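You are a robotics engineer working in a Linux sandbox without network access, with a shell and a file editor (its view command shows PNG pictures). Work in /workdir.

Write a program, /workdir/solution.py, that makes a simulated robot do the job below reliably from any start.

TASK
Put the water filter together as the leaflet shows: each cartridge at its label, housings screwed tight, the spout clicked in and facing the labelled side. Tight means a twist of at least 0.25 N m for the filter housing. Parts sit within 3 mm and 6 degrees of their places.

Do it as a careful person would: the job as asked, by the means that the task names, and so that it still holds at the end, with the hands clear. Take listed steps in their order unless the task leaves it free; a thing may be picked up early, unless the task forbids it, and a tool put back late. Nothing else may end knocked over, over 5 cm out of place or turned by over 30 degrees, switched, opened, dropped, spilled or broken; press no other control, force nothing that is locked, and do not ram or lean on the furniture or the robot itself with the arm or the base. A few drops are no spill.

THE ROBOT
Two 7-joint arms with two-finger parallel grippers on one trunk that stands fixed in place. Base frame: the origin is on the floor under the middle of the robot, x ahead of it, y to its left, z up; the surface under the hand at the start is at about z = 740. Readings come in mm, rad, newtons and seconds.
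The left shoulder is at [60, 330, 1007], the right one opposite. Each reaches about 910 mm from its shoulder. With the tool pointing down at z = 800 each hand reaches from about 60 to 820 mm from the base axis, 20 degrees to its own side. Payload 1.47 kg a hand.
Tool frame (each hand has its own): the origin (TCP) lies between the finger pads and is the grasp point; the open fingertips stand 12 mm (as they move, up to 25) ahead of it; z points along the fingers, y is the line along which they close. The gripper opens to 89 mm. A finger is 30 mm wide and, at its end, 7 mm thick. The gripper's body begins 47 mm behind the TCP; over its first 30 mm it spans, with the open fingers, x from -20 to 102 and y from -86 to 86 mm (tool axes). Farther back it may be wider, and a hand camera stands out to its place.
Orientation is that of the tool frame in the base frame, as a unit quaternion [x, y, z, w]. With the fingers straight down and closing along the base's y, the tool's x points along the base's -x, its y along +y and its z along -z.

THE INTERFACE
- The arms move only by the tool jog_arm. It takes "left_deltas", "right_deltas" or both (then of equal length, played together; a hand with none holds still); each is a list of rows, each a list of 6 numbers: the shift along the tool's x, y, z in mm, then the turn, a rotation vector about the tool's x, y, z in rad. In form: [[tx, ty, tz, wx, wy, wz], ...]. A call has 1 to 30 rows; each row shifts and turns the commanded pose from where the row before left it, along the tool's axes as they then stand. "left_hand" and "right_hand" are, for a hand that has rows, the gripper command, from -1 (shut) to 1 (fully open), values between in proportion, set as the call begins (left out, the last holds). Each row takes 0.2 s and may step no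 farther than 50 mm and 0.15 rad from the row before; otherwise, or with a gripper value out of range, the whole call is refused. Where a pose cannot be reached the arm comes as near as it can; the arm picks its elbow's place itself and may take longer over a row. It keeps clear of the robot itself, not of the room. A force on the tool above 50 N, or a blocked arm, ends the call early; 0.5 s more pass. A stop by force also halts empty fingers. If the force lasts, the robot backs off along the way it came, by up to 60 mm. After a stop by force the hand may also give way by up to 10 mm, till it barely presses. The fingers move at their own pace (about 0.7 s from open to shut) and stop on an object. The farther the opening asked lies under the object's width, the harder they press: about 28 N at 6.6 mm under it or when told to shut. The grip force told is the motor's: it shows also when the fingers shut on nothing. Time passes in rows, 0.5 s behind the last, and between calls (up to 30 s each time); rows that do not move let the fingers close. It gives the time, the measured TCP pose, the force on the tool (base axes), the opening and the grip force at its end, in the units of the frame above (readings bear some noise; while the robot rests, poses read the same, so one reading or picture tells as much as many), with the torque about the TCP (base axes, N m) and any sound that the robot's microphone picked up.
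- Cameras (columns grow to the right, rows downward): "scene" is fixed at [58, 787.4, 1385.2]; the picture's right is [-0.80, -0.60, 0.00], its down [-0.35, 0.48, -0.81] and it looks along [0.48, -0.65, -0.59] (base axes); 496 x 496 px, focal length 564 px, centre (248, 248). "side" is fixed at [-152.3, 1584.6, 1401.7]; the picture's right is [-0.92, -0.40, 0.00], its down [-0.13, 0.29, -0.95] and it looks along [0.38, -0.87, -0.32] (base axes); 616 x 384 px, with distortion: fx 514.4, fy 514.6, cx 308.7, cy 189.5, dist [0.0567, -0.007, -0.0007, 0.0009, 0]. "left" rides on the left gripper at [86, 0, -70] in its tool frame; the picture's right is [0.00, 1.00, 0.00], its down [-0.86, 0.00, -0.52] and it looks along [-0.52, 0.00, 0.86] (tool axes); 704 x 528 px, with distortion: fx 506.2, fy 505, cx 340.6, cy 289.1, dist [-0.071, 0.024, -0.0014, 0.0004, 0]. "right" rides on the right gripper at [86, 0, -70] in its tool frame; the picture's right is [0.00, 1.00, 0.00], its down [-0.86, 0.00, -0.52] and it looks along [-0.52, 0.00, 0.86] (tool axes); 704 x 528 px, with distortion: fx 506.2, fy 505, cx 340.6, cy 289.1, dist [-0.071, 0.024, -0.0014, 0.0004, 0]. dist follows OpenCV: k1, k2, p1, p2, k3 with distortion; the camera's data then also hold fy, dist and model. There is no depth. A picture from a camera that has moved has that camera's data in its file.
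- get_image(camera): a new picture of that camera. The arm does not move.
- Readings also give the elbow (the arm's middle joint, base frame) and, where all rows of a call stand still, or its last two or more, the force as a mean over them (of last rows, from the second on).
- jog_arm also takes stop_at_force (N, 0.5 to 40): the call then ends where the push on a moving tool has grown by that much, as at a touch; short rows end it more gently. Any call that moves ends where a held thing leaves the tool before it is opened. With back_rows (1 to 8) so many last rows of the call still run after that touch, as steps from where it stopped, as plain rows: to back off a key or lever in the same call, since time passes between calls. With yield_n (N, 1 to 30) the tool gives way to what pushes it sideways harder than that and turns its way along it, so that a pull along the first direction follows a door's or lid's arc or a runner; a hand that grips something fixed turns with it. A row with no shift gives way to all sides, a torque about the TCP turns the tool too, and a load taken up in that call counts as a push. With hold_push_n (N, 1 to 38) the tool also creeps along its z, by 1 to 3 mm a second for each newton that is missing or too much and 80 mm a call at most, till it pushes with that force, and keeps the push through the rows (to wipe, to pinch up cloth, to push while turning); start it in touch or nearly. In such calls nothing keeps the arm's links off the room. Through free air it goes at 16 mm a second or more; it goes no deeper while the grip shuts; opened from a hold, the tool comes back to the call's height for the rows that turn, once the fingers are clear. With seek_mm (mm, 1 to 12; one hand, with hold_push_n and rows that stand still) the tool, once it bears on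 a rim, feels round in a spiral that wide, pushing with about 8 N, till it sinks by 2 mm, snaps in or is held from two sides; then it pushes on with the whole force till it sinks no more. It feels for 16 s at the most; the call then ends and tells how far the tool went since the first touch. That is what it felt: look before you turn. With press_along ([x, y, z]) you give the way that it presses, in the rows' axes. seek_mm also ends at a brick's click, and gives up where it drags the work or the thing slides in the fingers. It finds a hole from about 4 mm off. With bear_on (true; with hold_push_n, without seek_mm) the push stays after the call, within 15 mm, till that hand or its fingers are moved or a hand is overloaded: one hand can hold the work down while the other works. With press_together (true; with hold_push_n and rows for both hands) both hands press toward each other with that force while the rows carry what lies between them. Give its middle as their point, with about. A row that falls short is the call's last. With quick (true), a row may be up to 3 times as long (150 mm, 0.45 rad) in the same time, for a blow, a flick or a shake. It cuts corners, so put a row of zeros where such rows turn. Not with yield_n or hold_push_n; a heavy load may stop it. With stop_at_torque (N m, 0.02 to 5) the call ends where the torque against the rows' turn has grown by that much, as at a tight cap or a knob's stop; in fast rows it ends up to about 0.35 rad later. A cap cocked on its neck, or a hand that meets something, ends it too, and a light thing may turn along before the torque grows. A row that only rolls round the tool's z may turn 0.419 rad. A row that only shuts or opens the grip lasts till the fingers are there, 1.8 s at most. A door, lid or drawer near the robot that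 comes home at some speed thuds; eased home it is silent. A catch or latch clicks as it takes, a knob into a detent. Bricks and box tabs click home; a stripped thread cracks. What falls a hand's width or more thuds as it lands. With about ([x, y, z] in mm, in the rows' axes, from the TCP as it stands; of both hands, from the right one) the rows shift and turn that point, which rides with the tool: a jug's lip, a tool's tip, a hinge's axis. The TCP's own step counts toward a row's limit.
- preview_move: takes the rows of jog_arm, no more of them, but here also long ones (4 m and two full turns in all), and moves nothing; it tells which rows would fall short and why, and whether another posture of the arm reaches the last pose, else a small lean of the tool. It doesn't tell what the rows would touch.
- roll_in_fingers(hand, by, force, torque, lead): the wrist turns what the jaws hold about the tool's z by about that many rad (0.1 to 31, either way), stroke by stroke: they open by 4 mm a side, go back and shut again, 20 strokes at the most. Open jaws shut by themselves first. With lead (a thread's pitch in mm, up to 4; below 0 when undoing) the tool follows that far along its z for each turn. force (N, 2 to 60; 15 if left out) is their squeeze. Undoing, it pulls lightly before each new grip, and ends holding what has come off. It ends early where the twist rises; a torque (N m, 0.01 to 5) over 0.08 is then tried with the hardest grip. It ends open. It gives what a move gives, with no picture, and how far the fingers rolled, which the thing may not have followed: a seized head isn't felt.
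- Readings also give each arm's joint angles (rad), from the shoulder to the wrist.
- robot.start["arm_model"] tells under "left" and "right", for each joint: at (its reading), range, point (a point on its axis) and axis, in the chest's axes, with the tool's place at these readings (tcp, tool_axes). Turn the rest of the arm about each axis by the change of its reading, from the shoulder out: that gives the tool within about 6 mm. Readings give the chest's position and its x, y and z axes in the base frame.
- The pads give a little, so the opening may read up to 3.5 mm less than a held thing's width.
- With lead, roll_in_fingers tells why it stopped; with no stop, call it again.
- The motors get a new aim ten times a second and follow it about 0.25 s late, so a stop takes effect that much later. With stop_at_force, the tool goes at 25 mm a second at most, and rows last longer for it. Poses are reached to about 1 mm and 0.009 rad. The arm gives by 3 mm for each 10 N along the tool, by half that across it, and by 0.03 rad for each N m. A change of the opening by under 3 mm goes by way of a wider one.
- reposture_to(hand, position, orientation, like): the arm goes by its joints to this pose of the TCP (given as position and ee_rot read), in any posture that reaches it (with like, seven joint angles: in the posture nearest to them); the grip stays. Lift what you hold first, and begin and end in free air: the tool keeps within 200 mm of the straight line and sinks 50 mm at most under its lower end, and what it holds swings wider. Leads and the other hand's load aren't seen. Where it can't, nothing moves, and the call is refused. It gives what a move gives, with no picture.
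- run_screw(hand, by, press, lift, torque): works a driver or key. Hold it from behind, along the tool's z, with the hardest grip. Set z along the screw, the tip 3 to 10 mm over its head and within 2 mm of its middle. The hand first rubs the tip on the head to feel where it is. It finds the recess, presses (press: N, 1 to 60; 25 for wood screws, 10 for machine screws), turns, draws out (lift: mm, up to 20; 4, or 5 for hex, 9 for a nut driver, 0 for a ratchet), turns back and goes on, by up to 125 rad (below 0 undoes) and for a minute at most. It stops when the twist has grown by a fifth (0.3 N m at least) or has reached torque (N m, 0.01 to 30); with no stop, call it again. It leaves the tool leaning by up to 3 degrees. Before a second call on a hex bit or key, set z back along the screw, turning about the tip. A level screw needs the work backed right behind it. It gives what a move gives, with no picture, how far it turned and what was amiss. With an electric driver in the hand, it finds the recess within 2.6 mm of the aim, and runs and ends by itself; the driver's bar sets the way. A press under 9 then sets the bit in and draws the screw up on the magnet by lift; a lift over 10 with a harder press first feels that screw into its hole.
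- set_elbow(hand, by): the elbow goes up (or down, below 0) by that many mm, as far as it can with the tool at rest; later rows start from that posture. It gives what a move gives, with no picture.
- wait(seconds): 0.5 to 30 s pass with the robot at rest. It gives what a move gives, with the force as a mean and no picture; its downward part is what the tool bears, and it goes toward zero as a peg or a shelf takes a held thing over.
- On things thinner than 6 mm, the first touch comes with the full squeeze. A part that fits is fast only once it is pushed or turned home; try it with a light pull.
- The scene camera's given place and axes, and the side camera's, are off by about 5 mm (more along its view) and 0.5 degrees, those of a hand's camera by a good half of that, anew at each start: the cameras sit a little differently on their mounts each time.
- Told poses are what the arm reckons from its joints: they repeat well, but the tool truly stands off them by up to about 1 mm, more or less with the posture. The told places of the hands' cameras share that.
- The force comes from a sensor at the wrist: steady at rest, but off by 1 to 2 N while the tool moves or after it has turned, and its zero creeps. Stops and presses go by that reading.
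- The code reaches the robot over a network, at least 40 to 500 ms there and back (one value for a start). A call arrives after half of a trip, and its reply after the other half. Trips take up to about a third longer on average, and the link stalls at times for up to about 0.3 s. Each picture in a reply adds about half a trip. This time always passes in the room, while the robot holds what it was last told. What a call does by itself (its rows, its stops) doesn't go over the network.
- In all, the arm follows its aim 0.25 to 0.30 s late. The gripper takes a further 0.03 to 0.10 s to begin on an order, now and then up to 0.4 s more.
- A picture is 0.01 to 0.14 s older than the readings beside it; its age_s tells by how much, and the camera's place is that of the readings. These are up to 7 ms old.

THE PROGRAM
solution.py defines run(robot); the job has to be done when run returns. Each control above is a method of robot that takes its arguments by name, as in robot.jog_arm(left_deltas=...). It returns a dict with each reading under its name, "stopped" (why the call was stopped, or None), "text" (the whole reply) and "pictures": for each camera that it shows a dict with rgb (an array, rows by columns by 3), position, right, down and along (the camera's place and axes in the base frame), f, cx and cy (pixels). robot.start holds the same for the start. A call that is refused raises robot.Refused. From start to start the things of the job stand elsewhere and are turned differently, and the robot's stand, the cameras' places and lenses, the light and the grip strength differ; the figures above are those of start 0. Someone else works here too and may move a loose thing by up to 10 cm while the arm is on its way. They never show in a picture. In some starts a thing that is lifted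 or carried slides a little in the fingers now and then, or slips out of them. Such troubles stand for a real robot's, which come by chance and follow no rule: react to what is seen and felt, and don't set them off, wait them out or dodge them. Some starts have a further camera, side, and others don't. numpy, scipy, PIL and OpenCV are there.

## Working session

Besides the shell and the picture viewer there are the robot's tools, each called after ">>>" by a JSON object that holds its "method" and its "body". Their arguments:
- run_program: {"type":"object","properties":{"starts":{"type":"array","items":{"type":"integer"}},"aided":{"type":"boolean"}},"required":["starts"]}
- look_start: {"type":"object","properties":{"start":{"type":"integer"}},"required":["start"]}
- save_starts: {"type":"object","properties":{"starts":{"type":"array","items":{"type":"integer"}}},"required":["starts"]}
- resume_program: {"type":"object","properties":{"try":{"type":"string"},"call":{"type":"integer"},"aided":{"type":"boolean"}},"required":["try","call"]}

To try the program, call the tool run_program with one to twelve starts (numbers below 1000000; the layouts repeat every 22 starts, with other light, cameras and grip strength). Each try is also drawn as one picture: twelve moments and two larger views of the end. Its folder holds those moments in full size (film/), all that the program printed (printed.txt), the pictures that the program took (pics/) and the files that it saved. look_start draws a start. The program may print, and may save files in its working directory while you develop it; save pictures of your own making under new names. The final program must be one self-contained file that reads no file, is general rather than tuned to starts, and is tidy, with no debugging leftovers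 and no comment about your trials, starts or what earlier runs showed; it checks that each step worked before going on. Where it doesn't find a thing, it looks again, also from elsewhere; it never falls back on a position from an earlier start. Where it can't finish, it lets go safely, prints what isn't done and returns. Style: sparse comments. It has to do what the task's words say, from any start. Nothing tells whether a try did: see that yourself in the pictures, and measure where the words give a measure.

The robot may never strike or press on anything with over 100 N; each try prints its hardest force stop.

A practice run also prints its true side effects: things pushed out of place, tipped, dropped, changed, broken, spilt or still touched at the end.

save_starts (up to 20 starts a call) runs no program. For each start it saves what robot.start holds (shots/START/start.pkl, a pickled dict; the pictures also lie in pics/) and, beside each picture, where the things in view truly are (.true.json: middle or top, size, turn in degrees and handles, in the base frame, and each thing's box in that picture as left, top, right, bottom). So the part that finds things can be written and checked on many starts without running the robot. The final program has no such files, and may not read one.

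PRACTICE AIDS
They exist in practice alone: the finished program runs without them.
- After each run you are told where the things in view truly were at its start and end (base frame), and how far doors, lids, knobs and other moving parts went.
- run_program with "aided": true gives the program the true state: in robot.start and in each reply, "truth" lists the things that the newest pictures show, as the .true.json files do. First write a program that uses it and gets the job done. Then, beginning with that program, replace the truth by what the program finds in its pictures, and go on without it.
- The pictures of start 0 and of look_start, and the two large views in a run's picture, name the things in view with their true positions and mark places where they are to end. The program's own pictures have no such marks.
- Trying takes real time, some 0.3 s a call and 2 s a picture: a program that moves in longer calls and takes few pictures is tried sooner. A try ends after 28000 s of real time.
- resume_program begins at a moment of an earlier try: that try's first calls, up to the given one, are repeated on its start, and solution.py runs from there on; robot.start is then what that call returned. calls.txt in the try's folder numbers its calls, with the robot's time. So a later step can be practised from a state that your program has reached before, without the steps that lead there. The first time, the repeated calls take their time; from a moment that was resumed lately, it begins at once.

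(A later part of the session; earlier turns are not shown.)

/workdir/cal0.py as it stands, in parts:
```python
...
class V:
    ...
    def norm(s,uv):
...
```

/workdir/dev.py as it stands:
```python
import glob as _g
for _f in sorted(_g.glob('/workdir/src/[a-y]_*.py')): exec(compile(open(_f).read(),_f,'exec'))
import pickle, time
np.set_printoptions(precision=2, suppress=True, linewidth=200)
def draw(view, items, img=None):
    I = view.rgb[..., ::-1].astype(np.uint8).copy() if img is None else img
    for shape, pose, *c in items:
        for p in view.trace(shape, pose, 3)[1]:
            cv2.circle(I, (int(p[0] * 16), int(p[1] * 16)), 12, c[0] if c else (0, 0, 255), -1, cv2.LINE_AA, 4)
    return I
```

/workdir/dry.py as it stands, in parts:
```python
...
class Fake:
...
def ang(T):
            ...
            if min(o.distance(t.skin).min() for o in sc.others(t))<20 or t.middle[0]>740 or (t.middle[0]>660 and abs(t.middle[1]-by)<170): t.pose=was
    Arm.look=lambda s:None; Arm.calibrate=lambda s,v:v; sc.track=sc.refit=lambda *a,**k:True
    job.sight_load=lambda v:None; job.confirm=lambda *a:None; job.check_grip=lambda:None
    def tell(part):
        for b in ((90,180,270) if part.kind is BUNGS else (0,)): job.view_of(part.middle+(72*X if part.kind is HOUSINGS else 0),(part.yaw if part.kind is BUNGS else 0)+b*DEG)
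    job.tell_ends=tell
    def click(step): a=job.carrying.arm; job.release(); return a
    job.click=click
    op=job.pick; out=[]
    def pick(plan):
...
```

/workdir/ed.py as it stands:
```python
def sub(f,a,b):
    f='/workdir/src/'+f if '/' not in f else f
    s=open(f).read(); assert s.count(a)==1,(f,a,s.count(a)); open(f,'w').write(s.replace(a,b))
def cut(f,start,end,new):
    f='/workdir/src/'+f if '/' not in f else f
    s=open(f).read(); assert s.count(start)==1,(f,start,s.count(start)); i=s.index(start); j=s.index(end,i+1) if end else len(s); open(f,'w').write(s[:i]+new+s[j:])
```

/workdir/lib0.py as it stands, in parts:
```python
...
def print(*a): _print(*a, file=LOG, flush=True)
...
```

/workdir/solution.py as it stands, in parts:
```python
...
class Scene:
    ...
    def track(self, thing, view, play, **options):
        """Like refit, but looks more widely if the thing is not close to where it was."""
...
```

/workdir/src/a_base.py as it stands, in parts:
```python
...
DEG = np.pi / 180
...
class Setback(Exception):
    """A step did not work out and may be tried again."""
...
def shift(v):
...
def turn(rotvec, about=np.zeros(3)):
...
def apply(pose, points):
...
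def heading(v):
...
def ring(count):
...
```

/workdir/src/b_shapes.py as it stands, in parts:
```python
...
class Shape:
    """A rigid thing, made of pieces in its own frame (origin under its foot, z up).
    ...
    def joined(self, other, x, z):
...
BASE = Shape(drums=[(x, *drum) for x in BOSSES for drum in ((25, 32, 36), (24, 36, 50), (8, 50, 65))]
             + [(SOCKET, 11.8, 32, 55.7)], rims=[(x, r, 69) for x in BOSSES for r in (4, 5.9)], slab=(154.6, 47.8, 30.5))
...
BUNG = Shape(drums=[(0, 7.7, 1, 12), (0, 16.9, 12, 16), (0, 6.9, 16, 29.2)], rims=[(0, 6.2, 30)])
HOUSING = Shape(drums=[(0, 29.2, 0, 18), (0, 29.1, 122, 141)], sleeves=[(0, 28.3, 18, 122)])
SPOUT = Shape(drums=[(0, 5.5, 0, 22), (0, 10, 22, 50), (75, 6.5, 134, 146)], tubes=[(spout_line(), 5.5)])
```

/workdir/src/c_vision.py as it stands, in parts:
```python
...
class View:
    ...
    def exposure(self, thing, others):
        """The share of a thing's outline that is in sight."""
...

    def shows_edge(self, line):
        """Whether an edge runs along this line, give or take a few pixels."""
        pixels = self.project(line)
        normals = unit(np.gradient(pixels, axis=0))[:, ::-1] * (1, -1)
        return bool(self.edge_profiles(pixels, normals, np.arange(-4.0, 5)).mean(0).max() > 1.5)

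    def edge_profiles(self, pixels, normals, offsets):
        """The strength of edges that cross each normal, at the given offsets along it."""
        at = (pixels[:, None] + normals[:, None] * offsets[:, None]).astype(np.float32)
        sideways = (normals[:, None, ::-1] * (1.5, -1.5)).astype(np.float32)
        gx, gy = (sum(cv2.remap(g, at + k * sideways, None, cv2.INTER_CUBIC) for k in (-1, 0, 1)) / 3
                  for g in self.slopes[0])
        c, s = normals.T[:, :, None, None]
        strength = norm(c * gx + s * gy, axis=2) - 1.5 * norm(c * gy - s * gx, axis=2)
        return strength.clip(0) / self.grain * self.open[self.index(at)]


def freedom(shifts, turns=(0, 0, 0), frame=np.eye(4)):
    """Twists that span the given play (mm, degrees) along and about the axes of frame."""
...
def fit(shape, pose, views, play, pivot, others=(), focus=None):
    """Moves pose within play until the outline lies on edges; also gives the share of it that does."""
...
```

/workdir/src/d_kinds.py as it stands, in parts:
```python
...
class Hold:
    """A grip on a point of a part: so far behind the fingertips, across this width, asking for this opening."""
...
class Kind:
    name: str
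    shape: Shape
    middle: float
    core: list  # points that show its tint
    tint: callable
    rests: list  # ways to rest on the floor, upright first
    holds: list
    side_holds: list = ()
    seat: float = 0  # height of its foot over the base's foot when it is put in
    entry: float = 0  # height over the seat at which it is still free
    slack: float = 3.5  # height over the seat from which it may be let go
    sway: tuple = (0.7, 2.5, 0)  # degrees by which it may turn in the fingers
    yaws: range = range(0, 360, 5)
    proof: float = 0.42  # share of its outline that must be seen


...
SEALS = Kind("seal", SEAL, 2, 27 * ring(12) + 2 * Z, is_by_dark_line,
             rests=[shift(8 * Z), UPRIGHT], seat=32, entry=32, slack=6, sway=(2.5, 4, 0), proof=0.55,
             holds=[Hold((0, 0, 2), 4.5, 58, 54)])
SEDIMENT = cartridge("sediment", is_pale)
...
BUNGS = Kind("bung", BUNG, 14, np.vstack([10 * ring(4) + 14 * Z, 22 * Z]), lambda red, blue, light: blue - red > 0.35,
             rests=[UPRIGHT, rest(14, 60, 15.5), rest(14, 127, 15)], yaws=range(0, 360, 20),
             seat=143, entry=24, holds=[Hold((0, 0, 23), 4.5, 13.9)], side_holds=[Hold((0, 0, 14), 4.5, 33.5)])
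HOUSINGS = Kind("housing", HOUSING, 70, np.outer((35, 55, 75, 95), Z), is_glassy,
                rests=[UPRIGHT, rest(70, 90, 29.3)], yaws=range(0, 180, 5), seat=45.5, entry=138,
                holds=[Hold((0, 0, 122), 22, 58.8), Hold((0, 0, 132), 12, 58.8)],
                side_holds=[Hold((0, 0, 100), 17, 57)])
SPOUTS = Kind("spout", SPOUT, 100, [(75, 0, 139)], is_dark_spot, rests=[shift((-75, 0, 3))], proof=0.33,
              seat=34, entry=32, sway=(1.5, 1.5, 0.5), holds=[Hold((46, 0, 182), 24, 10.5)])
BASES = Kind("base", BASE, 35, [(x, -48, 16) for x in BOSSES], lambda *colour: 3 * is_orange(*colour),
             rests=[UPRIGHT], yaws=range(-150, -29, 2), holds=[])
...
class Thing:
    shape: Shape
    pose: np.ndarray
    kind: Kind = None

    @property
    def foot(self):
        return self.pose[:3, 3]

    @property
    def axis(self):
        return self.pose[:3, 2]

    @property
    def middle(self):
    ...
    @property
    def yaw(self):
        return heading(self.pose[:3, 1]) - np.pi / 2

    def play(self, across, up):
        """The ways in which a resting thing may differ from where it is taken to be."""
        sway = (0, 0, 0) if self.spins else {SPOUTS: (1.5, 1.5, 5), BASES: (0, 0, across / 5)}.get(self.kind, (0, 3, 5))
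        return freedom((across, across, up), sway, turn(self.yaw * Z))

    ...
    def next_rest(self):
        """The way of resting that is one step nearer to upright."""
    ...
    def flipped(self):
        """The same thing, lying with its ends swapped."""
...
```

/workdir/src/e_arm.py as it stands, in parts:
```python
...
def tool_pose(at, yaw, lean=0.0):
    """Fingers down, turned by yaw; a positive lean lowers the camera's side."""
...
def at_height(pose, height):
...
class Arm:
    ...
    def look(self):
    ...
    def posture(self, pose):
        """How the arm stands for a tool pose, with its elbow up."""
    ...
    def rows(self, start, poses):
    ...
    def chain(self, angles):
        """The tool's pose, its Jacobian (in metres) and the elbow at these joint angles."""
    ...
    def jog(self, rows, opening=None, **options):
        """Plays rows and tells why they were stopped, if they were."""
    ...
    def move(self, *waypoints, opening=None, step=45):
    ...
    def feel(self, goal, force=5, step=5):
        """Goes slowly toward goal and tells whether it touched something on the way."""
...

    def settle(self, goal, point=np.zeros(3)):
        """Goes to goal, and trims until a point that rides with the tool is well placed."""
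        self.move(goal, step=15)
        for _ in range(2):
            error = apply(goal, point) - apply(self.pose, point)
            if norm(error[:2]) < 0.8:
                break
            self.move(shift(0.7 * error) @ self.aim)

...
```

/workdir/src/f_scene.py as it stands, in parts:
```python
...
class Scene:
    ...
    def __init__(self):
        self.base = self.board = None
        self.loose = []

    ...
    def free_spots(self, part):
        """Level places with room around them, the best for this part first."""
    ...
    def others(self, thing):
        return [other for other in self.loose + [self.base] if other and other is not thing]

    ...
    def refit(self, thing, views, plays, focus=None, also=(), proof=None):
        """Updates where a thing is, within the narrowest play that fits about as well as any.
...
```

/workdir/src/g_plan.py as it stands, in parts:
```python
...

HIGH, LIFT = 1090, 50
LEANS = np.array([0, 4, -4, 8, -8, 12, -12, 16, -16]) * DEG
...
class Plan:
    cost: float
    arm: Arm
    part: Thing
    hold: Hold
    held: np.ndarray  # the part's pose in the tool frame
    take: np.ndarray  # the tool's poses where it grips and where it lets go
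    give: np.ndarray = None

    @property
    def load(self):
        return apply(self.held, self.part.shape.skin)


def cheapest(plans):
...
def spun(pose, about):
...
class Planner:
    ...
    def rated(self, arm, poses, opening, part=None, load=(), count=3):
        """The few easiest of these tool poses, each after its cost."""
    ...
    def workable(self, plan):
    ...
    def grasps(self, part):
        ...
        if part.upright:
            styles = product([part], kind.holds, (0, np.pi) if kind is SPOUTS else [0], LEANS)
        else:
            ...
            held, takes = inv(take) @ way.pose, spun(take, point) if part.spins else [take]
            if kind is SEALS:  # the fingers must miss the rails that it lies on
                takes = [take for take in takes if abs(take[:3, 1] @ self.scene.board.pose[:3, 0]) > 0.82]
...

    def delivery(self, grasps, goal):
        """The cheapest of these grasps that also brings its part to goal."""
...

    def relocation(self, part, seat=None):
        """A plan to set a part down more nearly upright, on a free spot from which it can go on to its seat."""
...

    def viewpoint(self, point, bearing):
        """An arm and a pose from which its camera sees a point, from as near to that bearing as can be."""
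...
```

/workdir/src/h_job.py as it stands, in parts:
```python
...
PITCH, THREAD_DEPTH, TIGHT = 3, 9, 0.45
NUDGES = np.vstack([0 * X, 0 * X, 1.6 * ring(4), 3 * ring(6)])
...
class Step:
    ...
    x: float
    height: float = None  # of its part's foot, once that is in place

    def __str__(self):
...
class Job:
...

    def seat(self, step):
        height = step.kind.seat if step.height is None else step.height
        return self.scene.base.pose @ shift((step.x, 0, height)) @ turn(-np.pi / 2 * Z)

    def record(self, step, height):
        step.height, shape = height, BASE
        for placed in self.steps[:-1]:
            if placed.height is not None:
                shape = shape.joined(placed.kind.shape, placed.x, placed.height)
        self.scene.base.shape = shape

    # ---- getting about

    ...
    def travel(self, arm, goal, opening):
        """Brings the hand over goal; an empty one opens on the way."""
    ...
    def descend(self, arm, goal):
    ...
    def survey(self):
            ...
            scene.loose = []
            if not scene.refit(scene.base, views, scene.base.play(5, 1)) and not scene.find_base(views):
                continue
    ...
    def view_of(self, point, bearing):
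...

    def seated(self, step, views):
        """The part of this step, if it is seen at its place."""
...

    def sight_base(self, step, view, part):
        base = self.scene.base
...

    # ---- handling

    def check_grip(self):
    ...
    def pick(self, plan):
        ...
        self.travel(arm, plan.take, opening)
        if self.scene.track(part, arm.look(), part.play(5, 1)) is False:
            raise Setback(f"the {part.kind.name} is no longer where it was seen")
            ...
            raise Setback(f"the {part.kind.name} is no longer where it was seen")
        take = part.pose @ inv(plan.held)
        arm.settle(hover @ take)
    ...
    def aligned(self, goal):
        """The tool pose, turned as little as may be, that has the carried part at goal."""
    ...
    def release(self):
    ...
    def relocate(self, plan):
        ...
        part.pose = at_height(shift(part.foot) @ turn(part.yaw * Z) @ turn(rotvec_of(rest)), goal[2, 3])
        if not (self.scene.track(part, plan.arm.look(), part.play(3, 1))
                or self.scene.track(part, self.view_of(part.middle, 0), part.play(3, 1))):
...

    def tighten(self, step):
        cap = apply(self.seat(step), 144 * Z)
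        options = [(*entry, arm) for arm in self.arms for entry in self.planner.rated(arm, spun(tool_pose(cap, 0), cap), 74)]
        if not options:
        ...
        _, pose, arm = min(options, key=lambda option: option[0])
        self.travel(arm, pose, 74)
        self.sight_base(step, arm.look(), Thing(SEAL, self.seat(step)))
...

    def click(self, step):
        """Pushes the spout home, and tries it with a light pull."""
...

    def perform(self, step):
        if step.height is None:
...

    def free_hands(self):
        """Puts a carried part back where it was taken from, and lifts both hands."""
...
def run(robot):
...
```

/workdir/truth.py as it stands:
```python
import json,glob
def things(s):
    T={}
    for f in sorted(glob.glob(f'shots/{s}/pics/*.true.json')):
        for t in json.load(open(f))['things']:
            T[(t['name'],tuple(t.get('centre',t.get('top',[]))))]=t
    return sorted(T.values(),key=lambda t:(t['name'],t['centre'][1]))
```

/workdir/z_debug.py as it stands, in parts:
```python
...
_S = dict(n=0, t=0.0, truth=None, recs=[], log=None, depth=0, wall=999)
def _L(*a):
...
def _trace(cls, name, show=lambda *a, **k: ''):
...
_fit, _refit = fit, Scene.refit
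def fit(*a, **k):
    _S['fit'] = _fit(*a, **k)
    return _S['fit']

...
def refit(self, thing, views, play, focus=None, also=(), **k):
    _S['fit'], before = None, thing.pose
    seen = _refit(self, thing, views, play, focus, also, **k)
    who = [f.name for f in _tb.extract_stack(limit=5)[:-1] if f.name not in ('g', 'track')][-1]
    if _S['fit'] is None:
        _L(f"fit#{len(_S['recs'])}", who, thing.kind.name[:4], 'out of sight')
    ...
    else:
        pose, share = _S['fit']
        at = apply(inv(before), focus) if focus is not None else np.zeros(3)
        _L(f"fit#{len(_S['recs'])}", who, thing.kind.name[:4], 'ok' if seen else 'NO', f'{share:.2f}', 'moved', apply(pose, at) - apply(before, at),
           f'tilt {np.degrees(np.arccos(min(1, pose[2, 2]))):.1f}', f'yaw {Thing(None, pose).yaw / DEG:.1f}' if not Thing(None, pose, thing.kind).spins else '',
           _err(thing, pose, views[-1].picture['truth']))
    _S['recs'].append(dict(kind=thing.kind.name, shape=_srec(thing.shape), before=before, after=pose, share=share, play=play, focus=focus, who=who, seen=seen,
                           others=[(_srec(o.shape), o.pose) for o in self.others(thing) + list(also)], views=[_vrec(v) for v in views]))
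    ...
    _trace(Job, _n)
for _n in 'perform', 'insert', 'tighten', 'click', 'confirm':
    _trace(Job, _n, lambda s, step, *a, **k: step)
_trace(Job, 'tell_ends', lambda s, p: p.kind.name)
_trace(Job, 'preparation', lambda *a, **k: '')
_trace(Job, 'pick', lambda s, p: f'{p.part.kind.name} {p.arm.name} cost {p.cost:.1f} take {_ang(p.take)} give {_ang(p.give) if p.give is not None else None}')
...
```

View /workdir/tmp/m.png

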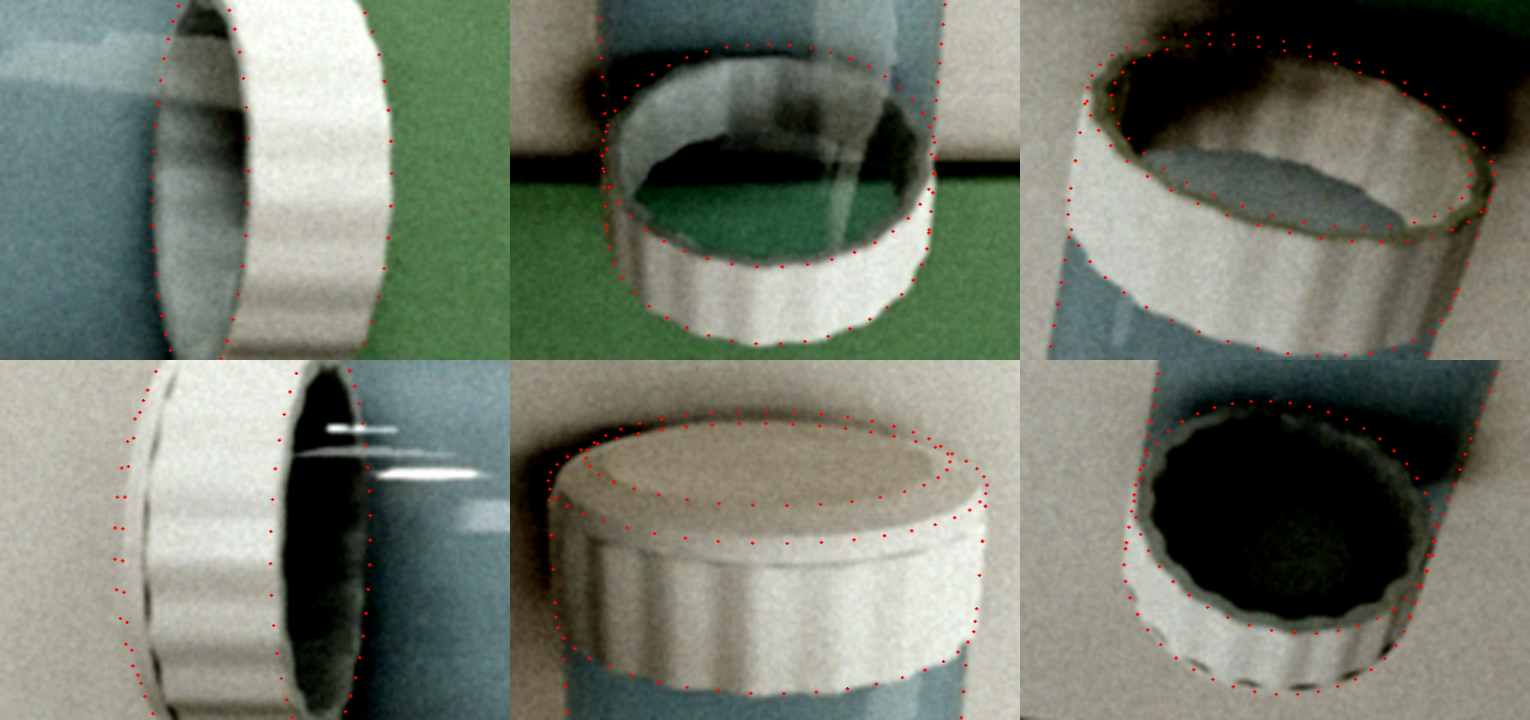

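```bash
cd /workdir; python3 - <<'E'
from ed import *
cut('c_vision.py','    def shows_edge','    def edge_profiles','')
sub('b_shapes.py','(0, 29.1, 122, 141)], sleeves=[(0, 28.3, 18, 122)])','''(0, 29.1, 121, 141)], sleeves=[(0, 28.3, 18, 121)],
                rims=[(0, 25.8, 0), (0, 29.1, 137), (0, 24, 144)])''')
sub('d_kinds.py','''seat=32, entry=32, slack=6, sway=(2.5, 4, 0), proof=0.55,
             holds=[Hold((0, 0, 2), 4.5, 58, 54)])''','''seat=32, entry=22, slack=9, sway=(2, 3, 0), proof=0.55,
             holds=[Hold((0, 0, 2), 4.5, 58, 54), Hold((0, 0, 2), 1.5, 58, 54)])''')
sub('d_kinds.py','sway: tuple = (0.7, 2.5, 0)','sway: tuple = (0.5, 1, 0)')
sub('d_kinds.py','sway=(1.5, 1.5, 0.5)','sway=(1, 1, 0.4)')
sub('d_kinds.py','''        sway = (0, 0, 0) if self.spins else {SPOUTS: (1.5, 1.5, 5), BASES: (0, 0, across / 5)}.get(self.kind, (0, 3, 5))
''','''        sway = {SEALS: (3, 3, 0), SPOUTS: (1.5, 1.5, 5), BASES: (0, 0, across / 5)}.get(
            self.kind, (0, 0, 0) if self.spins else (0, 3, 5))
''')
sub('d_kinds.py','''    def yaw(self):
''','''    def yaw(self):
        if self.kind is SEALS and not self.spins:
            return heading(self.axis)
''')
sub('g_plan.py','(0, np.pi) if kind is SPOUTS else [0], LEANS)','[0] if part.spins else (0, np.pi), LEANS)')
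sub('g_plan.py','if kind is SEALS:  #','if kind is SEALS and part.spins:  #')
cut('g_plan.py','    def relocation(','    def viewpoint','''    def relocation(self, part, seat=None, away_from=()):
        """A plan to set a part down more nearly upright, on a free spot from which it can go on to its seat."""
        was, plans = part.pose, []
        grasps = [plan for plan in self.grasps(part) if part.upright or self.workable(replace(plan, give=plan.take))]
        for spot in self.scene.free_spots(part) if grasps else ():
            handy = seat is None or any(300 < norm((spot - arm.shoulder)[:2]) < 630
                                        and norm((seat[:3, 3] - arm.shoulder)[:2]) < 660 for arm in self.arms)
            if not handy or any(norm((spot - point)[:2]) < NEAR for point in away_from):
                continue
            plan = self.delivery(grasps, shift(spot) @ part.next_rest())
            if plan:
                part.pose = at_height(plan.give @ plan.held, spot[2] + part.next_rest()[2, 3])
                onward = self.grasps(part)
                onward = self.delivery(onward, seat) if part.upright and seat is not None else cheapest(onward)
                part.pose = was
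                plans += [replace(plan, cost=plan.cost + onward.cost, aside=True)] if onward else []
            if len(plans) == 3:
                break
        return cheapest(plans)

    def advance(self, parts, seat):
        """A plan that brings one of these parts to its seat, or else stands it up or hands it over."""
        direct = cheapest(self.delivery(self.grasps(part), seat) for part in parts if part.upright)
        detours = (self.relocation(part, seat) for part in sorted(parts, key=lambda part: part.upright)
                   if part.kind.side_holds)
        return direct or next(filter(None, detours), None)

    def clearing(self, parts, seat):
        """A plan that sets aside a neighbour which keeps these parts from their seat."""
        scene, everything = self.scene, self.scene.loose
        points = [seat[:3, 3]] + [part.middle for part in parts]
        gaps = {thing: min(norm((thing.middle - point)[:2]) for point in points)
                for thing in everything if thing.kind.side_holds and thing not in parts}
        neighbours = sorted((thing for thing in gaps if gaps[thing] < NEAR), key=gaps.get)
        for i, thing in enumerate(neighbours):
            scene.loose = [other for other in everything if other not in neighbours[:i + 1]]
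            helps = self.advance(parts, seat)
            scene.loose = everything
            plan = helps and self.relocation(thing, away_from=points)
            if plan:
                return plan
        return None

''')
sub('g_plan.py','HIGH, LIFT = 1090, 50','HIGH, LIFT, NEAR = 1090, 50, 220')
sub('g_plan.py','''    give: np.ndarray = None
''','''    give: np.ndarray = None
    aside: bool = False  # whether it ends on a free spot rather than at a seat
''')
sub('d_kinds.py','''    kind: Kind = None

''','''    kind: Kind = None
    ends_told: bool = False

''')
sub('e_arm.py','''    def settle(self''','''    def wriggle(self, depth, about):
        """Goes down while turning to and fro about a point, so that a close fit cannot bind."""
        count = int(depth / 0.8)
        turns = 0.25 * np.sin(np.linspace(0, 2 * np.pi, count + 1))
        self.jog(self.rows(self.aim, [shift(-0.8 * i * Z) @ turn(turns[i] * Z, about) @ self.aim
                                      for i in range(1, count + 1)]), stop_at_force=12)

    def settle(self''')
sub('e_arm.py','turns = 0.25 * np.sin(np.linspace(0, 2 * np.pi, count + 1))','turns = np.copysign(0.06, self.posture(self.aim).roll) * np.minimum(np.arange(count + 1), 22 - np.arange(count + 1))')

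sub('h_job.py','''    height: float = None  # of its part's foot, once that is in place
''','''    height: float = None  # of its part's foot, once that is seen in place
    left_there: bool = False
''')
sub('h_job.py','scene.base.play(5, 1)) and','scene.base.plays(5, 1)) and')
cut('h_job.py','    def seated(self','    # ---- handling','''    def in_place(self, step, arm=None):
        """Tells by sight whether the part of this step is in place; a seal that hangs askew is loose again."""
        scene, kind = self.scene, step.kind
        for bearing in ([None] if arm else []) + [np.pi, 0]:
            view = arm.look() if bearing is None else self.view_of(apply(self.seat(step), kind.middle * Z), bearing)
            self.sight_base(step, view, Thing(kind.shape, self.seat(step)))
            seat = self.seat(step)
            part = Thing(kind.shape, seat, kind)
            if (scene.refit(part, [view], [freedom((1.5, 1.5, 2))], proof=0.85 if kind is SEALS else None)
                    and norm(part.foot - seat[:3, 3]) < 3.5):
                return True
            for way in ring(8) if kind is SEALS else ():
                part.pose = seat @ shift(10 * Z) @ turn(16 * DEG * way)
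                if scene.refit(part, [view], [freedom((2, 2, 2), (6, 6, 0))], proof=0.85) and not part.spins:
                    scene.loose.append(part)
                    return False
        return False

    def sight_base(self, step, view, part):
        base = self.scene.base
        if self.scene.refit(base, [view], base.plays(2.5, 0.7), self.seat(step)[:3, 3], [part]) is False:
            raise Setback("the base is no longer where it was seen")

    def sight_part(self, part, view):
        """Updates where a loose part and its neighbours are, and tells whether the part is in sight."""
        scene = self.scene
        seen = scene.refit(part, [view], part.plays(3, 1))
        near = [thing for thing in scene.loose if 0 < norm(thing.middle - part.middle) < NEAR
                and view.exposure(thing, scene.others(thing)) > 0.7]
        gone = [thing for thing in near if not scene.refit(replace(thing), [view], thing.plays(4, 1), proof=0.3)]
        if seen is False or gone:
            raise Setback(f"a {(gone + [part])[0].kind.name} is no longer where it was seen")
        return seen

    def sight_load(self, view):
        """Updates how the carried part sits in the fingers."""
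        plan = self.carrying
        part = replace(plan.part, pose=view.tool @ plan.held)
        level = turn((heading(view.tool[:3, 1]) - np.pi / 2) * Z)
        plays = [freedom((0.4 + 0.6 * wider, 0.5, 1.5 * wider), np.multiply(part.kind.sway, np.sqrt(wider)), level)
                 for wider in (1, 4, 12)]
        if self.scene.refit(part, [view], plays):
            plan.held = inv(view.tool) @ part.pose
        return part

    def tell_ends(self, part):
        """Makes sure which end of a lying bung or housing is its top."""
        views = [self.view_of(part.middle, part.yaw + bearing * DEG) for bearing in (90, 180, 270)]
        self.scene.refit(part, views, part.plays(3, 1))
        part.pose = max((part, part.flipped()), key=lambda way: sum(
            fit(way.shape, way.pose, [view], way.play(3, 1), way.middle, self.scene.others(part))[1] for view in views)).pose
        part.ends_told = True
        if not self.scene.refit(part, views, part.plays(3, 1)):
            raise Setback(f"a {part.kind.name} is no longer where it was seen")

''')
cut('h_job.py','        if self.scene.track(part, arm.look(), part.play(5, 1)) is False:','        take = part.pose @ inv(plan.held)','''        self.sight_part(part, arm.look())
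        self.descend(arm, hover @ part.pose @ inv(plan.held))
        if not self.sight_part(part, arm.look()):
            raise Setback(f"the {part.kind.name} is hidden")
''')
cut('h_job.py','        if not (self.scene.track(part, plan.arm.look()','    def tighten','''        if not self.scene.refit(part, [plan.arm.look()], part.plays(3, 1)):
            self.sight_part(part, self.view_of(part.middle, 0))

    def insert(self, step):
        plan, kind = self.carrying, step.kind
        arm = plan.arm

        def sight():
            view = arm.look()
            self.sight_base(step, view, self.sight_load(view))

        def gap():
            return (arm.pose @ plan.held - self.seat(step))[2, 3]

        self.travel(arm, plan.give, plan.hold.opening)
        sight()
        self.descend(arm, shift(kind.entry * Z) @ self.aligned(self.seat(step)))
        for nudge in NUDGES:
            sight()
            goal = shift(nudge) @ self.aligned(self.seat(step))
            arm.settle(at_height(goal, arm.aim[2, 3]), plan.held[:3, 3])
            if kind is SEALS:
                return arm.wriggle(gap() - kind.slack, self.seat(step)[:3, 3])
            arm.feel(at_height(arm.aim, goal[2, 3] - 10), 6, 2.5)
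            self.check_grip()
            if abs(gap()) > kind.slack:
                sight()
            if gap() < kind.slack:
                return
            arm.move(shift(12 * Z) @ arm.aim, step=6)
        raise Setback(f"the {step} does not go in")

    def bring(self, step):
        """Puts a part in, first standing it up, handing it over or clearing the way as needed."""
        for _ in range(8):
            seat = self.seat(step)
            parts = [part for part in self.scene.loose if part.kind is step.kind]
            parts = [part for part in parts if norm(part.foot - seat[:3, 3]) < 30] or parts
            plan = parts and (self.planner.advance(parts, seat) or self.planner.clearing(parts, seat))
            if not plan:
                break
            if plan.part.kind in (BUNGS, HOUSINGS) and not (plan.part.upright or plan.part.ends_told):
                self.tell_ends(plan.part)
            elif plan.aside:
                self.relocate(plan)
            else:
                self.pick(plan)
                self.insert(step)
                return plan.arm
        raise Setback(f"no {step.kind.name} is in " + ("reach" if parts else "sight"))

''')
cut('h_job.py','    def perform(self','    def free_hands','''    def put_in(self, step):
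        placed = step.left_there and self.in_place(step)
        while not placed:
            arm = self.bring(step)
            if step.kind is SPOUTS:
                self.click()
            self.release()
            step.left_there = True
            loose = len(self.scene.loose)
            placed = self.in_place(step, arm)
            if not placed:
                raise Setback(f"the {step} is not seen in place")
        self.record(step, step.kind.seat)

''')
E
python3 - <<'E'
from ed import *
cut('h_job.py','    def click(self','    def free_hands','''    def click(self):
        """Pushes the spout home, and tries it with a light pull."""
        arm = self.carrying.arm
        for force in 10, 18, 28:
            arm.feel(shift(-15 * Z) @ arm.aim, force, 1.5)
            pushed = arm.aim
            fast = arm.feel(shift(12 * Z) @ pushed, 6, 1)
            self.check_grip()
            arm.feel(pushed, 4, 1.5)
            if fast:
                return
        raise Setback("the spout does not click in")

    def perform(self, step):
        kind = step.kind
        if step.height is None and not (step.left_there and self.in_place(step)):
            arm = self.bring(step)
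            if kind is SPOUTS:
                self.click()
            self.release()
            step.left_there = True
            if not self.in_place(step, arm):
                raise Setback(f"the {step} is not seen in place")
        if kind is HOUSINGS and not self.in_place(step, self.tighten(step), THREAD_DEPTH):
            raise Setback(f"the {step} is not screwed down")

''')
cut('h_job.py','    def in_place(self','    def sight_base','''    def in_place(self, step, arm=None, sunk=0):
        """Tells by sight whether the part of this step is in place; a seal that hangs askew is loose again."""
        scene, kind = self.scene, step.kind
        for bearing in ([None] if arm else []) + [np.pi, 0]:
            self.record(step, kind.seat)
            view = arm.look() if bearing is None else self.view_of(apply(self.seat(step), kind.middle * Z), bearing)
            self.record(step, None)
            self.sight_base(step, view, Thing(kind.shape, self.seat(step)))
            seat = shift(-sunk * Z) @ self.seat(step)
            part = Thing(kind.shape, seat, kind)
            if (scene.refit(part, [view], [freedom((1.5, 1.5, 2))], proof=0.85 if kind is SEALS else None)
                    and norm(part.foot - seat[:3, 3]) < 3.5):
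                self.record(step, kind.seat - sunk)
                return True
            for way in ring(8) if kind is SEALS else ():
                part.pose = seat @ shift(10 * Z) @ turn(16 * DEG * way)
                if scene.refit(part, [view], [freedom((2, 2, 2), (6, 6, 0))], proof=0.85) and not part.spins:
                    scene.loose.append(part)
                    return False
        return False

''')
cut('h_job.py','    def seat(self','    # ---- getting about','''    def seat(self, step):
        return self.scene.base.pose @ shift((step.x, 0, step.kind.seat)) @ FACING

    def record(self, step, height):
        step.height, shape = height, BASE
        for placed in self.steps:
            if placed.height is not None:
                shape = shape.joined(placed.kind.shape, placed.x, placed.height)
        self.scene.base.shape = shape

''')
E
grep -n "def joined" -A8 src/b_shapes.py; grep -n "track\|\.play(" src/*.py
```

```text
15:    def joined(self, other, x, z):
16-        def moved(pieces):
17-            return [(p[0] + x, p[1], *np.add(p[2:], z)) for p in pieces]
18-
19-        tubes = [(line + (x, 0, z), r) for line, r in other.tubes]
20-        return Shape(self.drums + moved(other.drums), self.sleeves + moved(other.sleeves),
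21-                     self.rims + moved(other.rims), self.tubes + tubes, self.slab)
22-
23-    def outline(self, eye, spacing):
src/d_kinds.py:135:        return [self.play(wider * across, up) for wider in (1, 3)]
src/f_scene.py:81:                    part.pose, share = fit(kind.shape, pose, views, part.play(5, 1), part.middle, known)
src/h_job.py:177:            fit(way.shape, way.pose, [view], way.play(3, 1), way.middle, self.scene.others(part))[1] for view in views)).pose
```

```bash
cd /workdir; python3 - <<'E'
from ed import *
cut('h_job.py','    def seat(self','    # ---- getting about','''    def seat(self, step):
        return self.scene.base.pose @ shift((step.x, 0, step.kind.seat)) @ turn(-np.pi / 2 * Z)

    def record(self, step, height):
        """Notes at what height the part of this step is on the base, if it is there."""
        step.height, shape, spout = height, BASE, self.steps[-1]
        for placed in self.steps:
            if placed.height is not None and placed is not spout:
                shape = shape.joined(placed.kind.shape, placed.x, placed.height)
        self.scene.base.shape = shape
        self.scene.spout = None if spout.height is None else Thing(SPOUT, self.seat(spout), SPOUTS)

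''')
sub('f_scene.py','self.base = self.board = None','self.base = self.board = self.spout = None')
sub('f_scene.py','self.loose + [self.base] if other and','self.loose + [self.base, self.spout] if other and')
cut('h_job.py','    def in_place(self','            for way in ring(8)','''    def in_place(self, step, arm=None, highest=3.5):
        """Tells by sight whether the part of this step is in place; a seal that hangs askew is loose again."""
        scene, kind = self.scene, step.kind
        depth = THREAD_DEPTH * (kind is HOUSINGS)
        for bearing in ([None] if arm else []) + [np.pi, 0]:
            self.record(step, kind.seat)
            view = arm.look() if bearing is None else self.view_of(apply(self.seat(step), kind.middle * Z), bearing)
            self.record(step, None)
            self.sight_base(step, view, Thing(kind.shape, self.seat(step)))
            seat = self.seat(step)
            part = Thing(kind.shape, shift(-depth / 2 * Z) @ seat, kind)
            seen = scene.refit(part, [view], [freedom((1, 1, 2 + depth / 3))], proof=0.85 if kind is SEALS else None)
            *aside, above = part.foot - seat[:3, 3]
            if seen and norm(aside) < 3.5 and -4 - depth < above < highest:
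                self.record(step, kind.seat - depth * (above < -depth / 2))
                return True
''')
sub('h_job.py','self.tighten(step), THREAD_DEPTH)','self.tighten(step), -THREAD_DEPTH / 2)')
cut('h_job.py','        options = [(*entry, arm)','        self.travel(arm, pose, 74)','''        options = [(cost + norm(arm.aim[:3, 3] - cap) / 200, pose, arm) for arm in self.arms
                   for cost, pose in self.planner.rated(arm, spun(tool_pose(cap, 0), cap), 74)]
        if not options:
            raise Setback(f"no hand gets over the {step}")
        _, pose, arm = min(options, key=lambda option: option[0])
''')
sub('/workdir/z_debug.py',"'insert', 'tighten', 'click', 'confirm'","'insert', 'tighten', 'in_place'")
sub('/workdir/z_debug.py',"_trace(Job, 'preparation', lambda *a, **k: '')","_trace(Planner, 'clearing', lambda *a, **k: '')")
sub('/workdir/z_debug.py',"""    _S['fit'] = _fit(*a, **k)
    return _S['fit']""","""    _S.setdefault('fits', []).append(_fit(*a, **k))
    if _sys._getframe(1).f_code.co_name == '<genexpr>': _L('end share', round(_S['fits'][-1][1], 2))
    return _S['fits'][-1]""")
sub('/workdir/z_debug.py',"_S['fit'], before = None, thing.pose","_S['fits'], before = [], thing.pose")
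sub('/workdir/z_debug.py',"if _S['fit'] is None:","if not _S['fits']:")
sub('/workdir/z_debug.py',"pose, share = _S['fit']","pose, share = _S['fits'][np.argmax([s - 0.06 * i for i, (_, s) in enumerate(_S['fits'])])]")
sub('/workdir/z_debug.py',"f'{share:.2f}', 'moved'","'/'.join(f'{100 * s:.0f}' for _, s in _S['fits']), 'mv'")
sub('/workdir/z_debug.py',"if f.name not in ('g', 'track')][-1]","if f.name not in ('g', 'track')][-1]\n    if k.get('proof') == 0.3: who = 'near'")
sub('/workdir/z_debug.py',"play=play, focus","play=play[0], plays=play, focus")
sub('/workdir/dry.py',"sc.track=sc.refit=lambda *a,**k:True","sc.refit=job.sight_part=lambda *a,**k:True")
sub('/workdir/dry.py',"job.confirm=lambda *a:None","job.in_place=lambda step,*a:job.record(step,step.kind.seat) or True")
cut('/workdir/dry.py',"    def tell(part):","    op=job.pick","""    def tell(part):
        for b in (90,180,270): job.view_of(part.middle,part.yaw+b*DEG)
        part.ends_told=True
    job.tell_ends=tell; job.click=lambda:None
""")
E
sed -i 's/748.5/748/' dry.py; (./py dry.py 0 8 14 > tmp/o1 2>&1 &  ./py dry.py 3 12 21 > tmp/o2 2>&1; wait); cat tmp/o1 tmp/o2;  (./py findtest.py runs/009_start1 > tmp/o1 2>&1 &  ./py findtest.py runs/010_start21 > tmp/o2 2>&1; wait); cat tmp/o1 tmp/o2 | grep -e hous -e BAD -e rror
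```

```text
0 115.0 13 sea:l1 sea:l1 sea:l2 sed:l0 car~:l3(179/32>255/-58) car:l0 min:l0 bun:l0 bun:l0 bun:l0 hou:l2 hou~:r3(0/38>210/-52) hou:l0 hou:r2 FAIL the right arm did not get where it was sent (out of reach) | wall -38 rep 13 cpu 152
8 65.0 13 sea:l1 sea:l2 sea:r1 car:l0 sed~:l3(180/26>150/-64) sed:l0 car:l0 min:l0 bun:l0 bun:l0 bun:l1 hou:l6(120/-16>165/-16) hou:r2 hou:r1 spo:r1 | wall 88 rep 5 cpu 89
14 65.0 13 sea:l2 sea:l2 sea:r3 sed:l0 car:l0 min:l0 bun:l0 bun:l0 FAIL no bung is in reach | wall 119 rep 3 cpu 51
3 165.0 13 sea:l1 sea:l1 sea:l5(210/-8>75/-8) sed:l0 car:l0 min:l0 bun:l0 bun:l0 bun:l1 hou:l2 hou:r1 hou:l0 hou:r3 spo:r4 | wall 86 rep 4 cpu 100
12 65.0 13 sea:l1 sea:l2 sea:r1 sed:l0 car:l1 min:l1 bun:l0 bun:l0 bun:l0 hou:l5(105/-16>165/-16) hou:r2 hou~:r2(175/-38>240/52) hou:r1 spo:r1 | wall 103 rep 8 cpu 100
21 165.0 13 sea:l1 sea:l1 sea:l1 sed:l0 car:l0 min~:l3(178/32>135/-58) min:l0 bun:l0 bun:l0 bun:l1 hou:l3 hou:l6(135/-16>240/-16) hou:r3 spo:r4 | wall 85 rep 9 cpu 51
   housing ok  104 s T50/43 T56/34 T57/65 [91] 
   housing ok  92 s T60/68 T67/64 T57/60 f38/42 f38/49  
```

```bash
cd /workdir; python3 - <<'E'
from ed import *
sub('b_shapes.py','''sleeves=[(0, 28.3, 18, 121)],
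                rims=[(0, 25.8, 0), (0, 29.1, 137), (0, 24, 144)])''','''sleeves=[(0, 28.3, 18, 121)])
HOUSING_CLOSE_UP = Shape(HOUSING.drums, HOUSING.sleeves, rims=[(0, 25.8, 0), (0, 29.1, 137), (0, 24, 144)])''')
cut('h_job.py','        part.pose = max((part, part.flipped())','        part.ends_told = True','''        shape, others = BUNG if part.kind is BUNGS else HOUSING_CLOSE_UP, self.scene.others(part)
        part.pose = max(part, part.flipped(), key=lambda way: sum(
            fit(shape, way.pose, [view], way.play(3, 1), way.middle, others)[1] for view in views)).pose
''')
E
cat > tmp/a.py <<'E'
import dry,sys,cProfile,pstats
from dry import *
oc=Arm.cruise
def cr(s,*w,**k):
    r=s.robot; r.wallmin=999; n=r.rep
    try: oc(s,*w,**k)
    finally:
        if s.name=='right' : print([f.name for f in __import__('traceback').extract_stack()][-4:-1],s.angles,s.aim[:3,3].round(),ang(s.aim),s.chain(s.angles)[2].round(),'wall',round(r.wallmin),'rep',r.rep-n)
Arm.cruise=cr
sys.argv=['x','0']
src=open('dry.py').read().split("if __name__=='__main__':")[1]
cProfile.run('exec("if 1:"+src)','tmp/prof')
pstats.Stats('tmp/prof').sort_stats('cumtime').print_stats('src',22)
E
./py tmp/a.py | cut -c1-190 | sed 's/  */ /g; s#/workdir/src/##'
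```

```text
['<module>', '<module>', 'look_around'] [ 0.12 -0.55 -0.11 2.18 0.15 1.64 -2.15] [ 340. -290. 1090.] 305/-14 [ -48. -349. 1284.] wall 125 rep 2
['<module>', '<module>', 'look_around'] [ 0.49 0.22 0.31 1.41 0.11 1.64 -2.17] [ 400. 45. 1090.] 350/-12 [ 153. -262. 1282.] wall 130 rep 0
['<module>', '<module>', 'look_around'] [ 0.46 0.63 0.23 0.81 0.04 1.83 -2.12] [ 526. 27. 1090.] 340/-12 [ 245. -224. 1214.] wall 221 rep 0
['<module>', '<module>', 'look_around'] [ 0.23 0.36 -0.02 1.25 0.21 1.49 -1.37] [ 620. -155. 1090.] 270/-12 [ 209. -296. 1263.] wall 184 rep 0
['<module>', '<module>', 'look_around'] [ 0.06 0.24 0.01 1.37 0.14 1.68 -2.37] [ 560. -260. 1090.] 320/-12 [ 180. -323. 1279.] wall 157 rep 0
['<module>', '<module>', 'look_around'] [ 0.18 -0.38 0.19 2.08 0.27 1.36 -1.27] [ 400. -135. 1090.] 270/-12 [ -1. -331. 1298.] wall 149 rep 0
['pick', 'travel', 'make_way'] [ 0.19 -0.56 -0.16 2.18 0.12 1.64 -2.12] [ 340. -290. 1090.] 305/-14 [ -47. -359. 1283.] wall 121 rep 0
['tell', 'view_of', 'travel'] [-0.49 -0.41 0.96 2.52 0.65 0.89 1.59] [ 382. -124. 890.] 90/10 [ 2. -251. 1288.] wall 123 rep 0
['tell', 'view_of', 'travel'] [-0.37 0.27 0.99 2.06 -0.14 1.08 0.7 ] [436. -70. 890.] 180/10 [ 176. -328. 1281.] wall 152 rep 0
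['view_of', 'travel', 'make_way'] [-0.29 -0.56 0.18 2.17 0.28 1.69 -2.32] [ 340. -290. 1090.] 305/-14 [ -44. -289. 1283.] wall 152 rep 0
['pick', 'pick', 'travel'] [-0.3 -0.65 1.43 2.85 0.34 0.12 -2.29] [349. -70. 853.] 0/38 [ -89. -229. 1244.] wall 173 rep 0
['relocate', 'set_down', 'travel'] [ 0.11 -0.11 0.69 2.56 -2.45 0.28 2.7 ] [380. -7. 875.] 210/-52 [ 64. -296. 1303.] wall 184 rep 5
['pick', 'travel', 'make_way'] [ 0.09 -0.05 -0.12 1.79 -2.95 -1.54 0.92] [ 340. -290. 1090.] 305/-14 [ 99. -332. 1302.] wall 148 rep 0
['pick', 'pick', 'travel'] [ 0.39 0.5 -0.25 1.43 -2.98 -1.02 2.98] [ 557. -215. 940.] 195/-12 [ 237. -272. 1239.] wall 148 rep 0
['bring', 'insert', 'travel'] [ 1.41 1.2 -2.01 1.53 -1.65 -1.99 2.15] [ 399. -14. 1061.] 229/-14 [ 150. -76. 1134.] wall -38 rep 2
0 115.0 13 sea:l1 sea:l1 sea:l2 sed:l0 car~:l3(179/32>255/-58) car:l0 min:l0 bun:l0 bun:l0 bun:l0 hou:l2 hou~:r3(0/38>210/-52) hou:l0 hou:r2 FAIL the right arm did not get where it was sent 
Wed Dec 23 06:18:56 2026 tmp/prof

 103578416 function calls (103553041 primitive calls) in 214.565 seconds

 Ordered by: cumulative time
 List reduced from 510 to 121 due to restriction <'src'>
 List reduced from 121 to 22 due to restriction <22>

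 ncalls tottime percall cumtime percall filename:lineno(function)
 12 0.000 0.000 213.281 17.773 h_job.py:331(perform)
 12 0.001 0.000 211.883 17.657 h_job.py:281(bring)
 15 0.000 0.000 190.903 12.727 g_plan.py:129(advance)
 1986 0.370 0.000 149.384 0.075 g_plan.py:58(rated)
 6 0.000 0.000 134.163 22.361 g_plan.py:132(<genexpr>)
 3 0.003 0.001 134.163 44.721 g_plan.py:109(relocation)
 18592 1.532 0.000 113.927 0.006 f_scene.py:40(crowding)
 44 0.067 0.002 109.523 2.489 g_plan.py:75(grasps)
 85259 0.381 0.000 98.100 0.001 d_kinds.py:156(distance)
 85259 19.713 0.000 94.452 0.001 b_shapes.py:70(distance)
 60 0.019 0.000 73.520 1.225 g_plan.py:95(delivery)
 608/475 0.001 0.000 56.742 0.119 g_plan.py:24(cheapest)
1768/1387 0.001 0.000 56.740 0.041 g_plan.py:25(<genexpr>)
 37 0.001 0.000 56.739 1.533 g_plan.py:131(<genexpr>)
 95 0.005 0.000 40.824 0.430 g_plan.py:70(workable)
 10952 0.424 0.000 38.923 0.004 g_plan.py:39(lifted)
 10952 8.346 0.001 37.452 0.003 f_scene.py:31(ceiling)
 112258 10.156 0.000 34.133 0.000 e_arm.py:72(posture)
 973994 2.861 0.000 30.180 0.000 b_shapes.py:72(outside)
 229 0.060 0.000 23.293 0.102 g_plan.py:44(route)
 95 0.030 0.000 21.498 0.226 e_arm.py:135(can_follow)
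 4310 0.195 0.000 18.730 0.004 e_arm.py:108(sweep)
```

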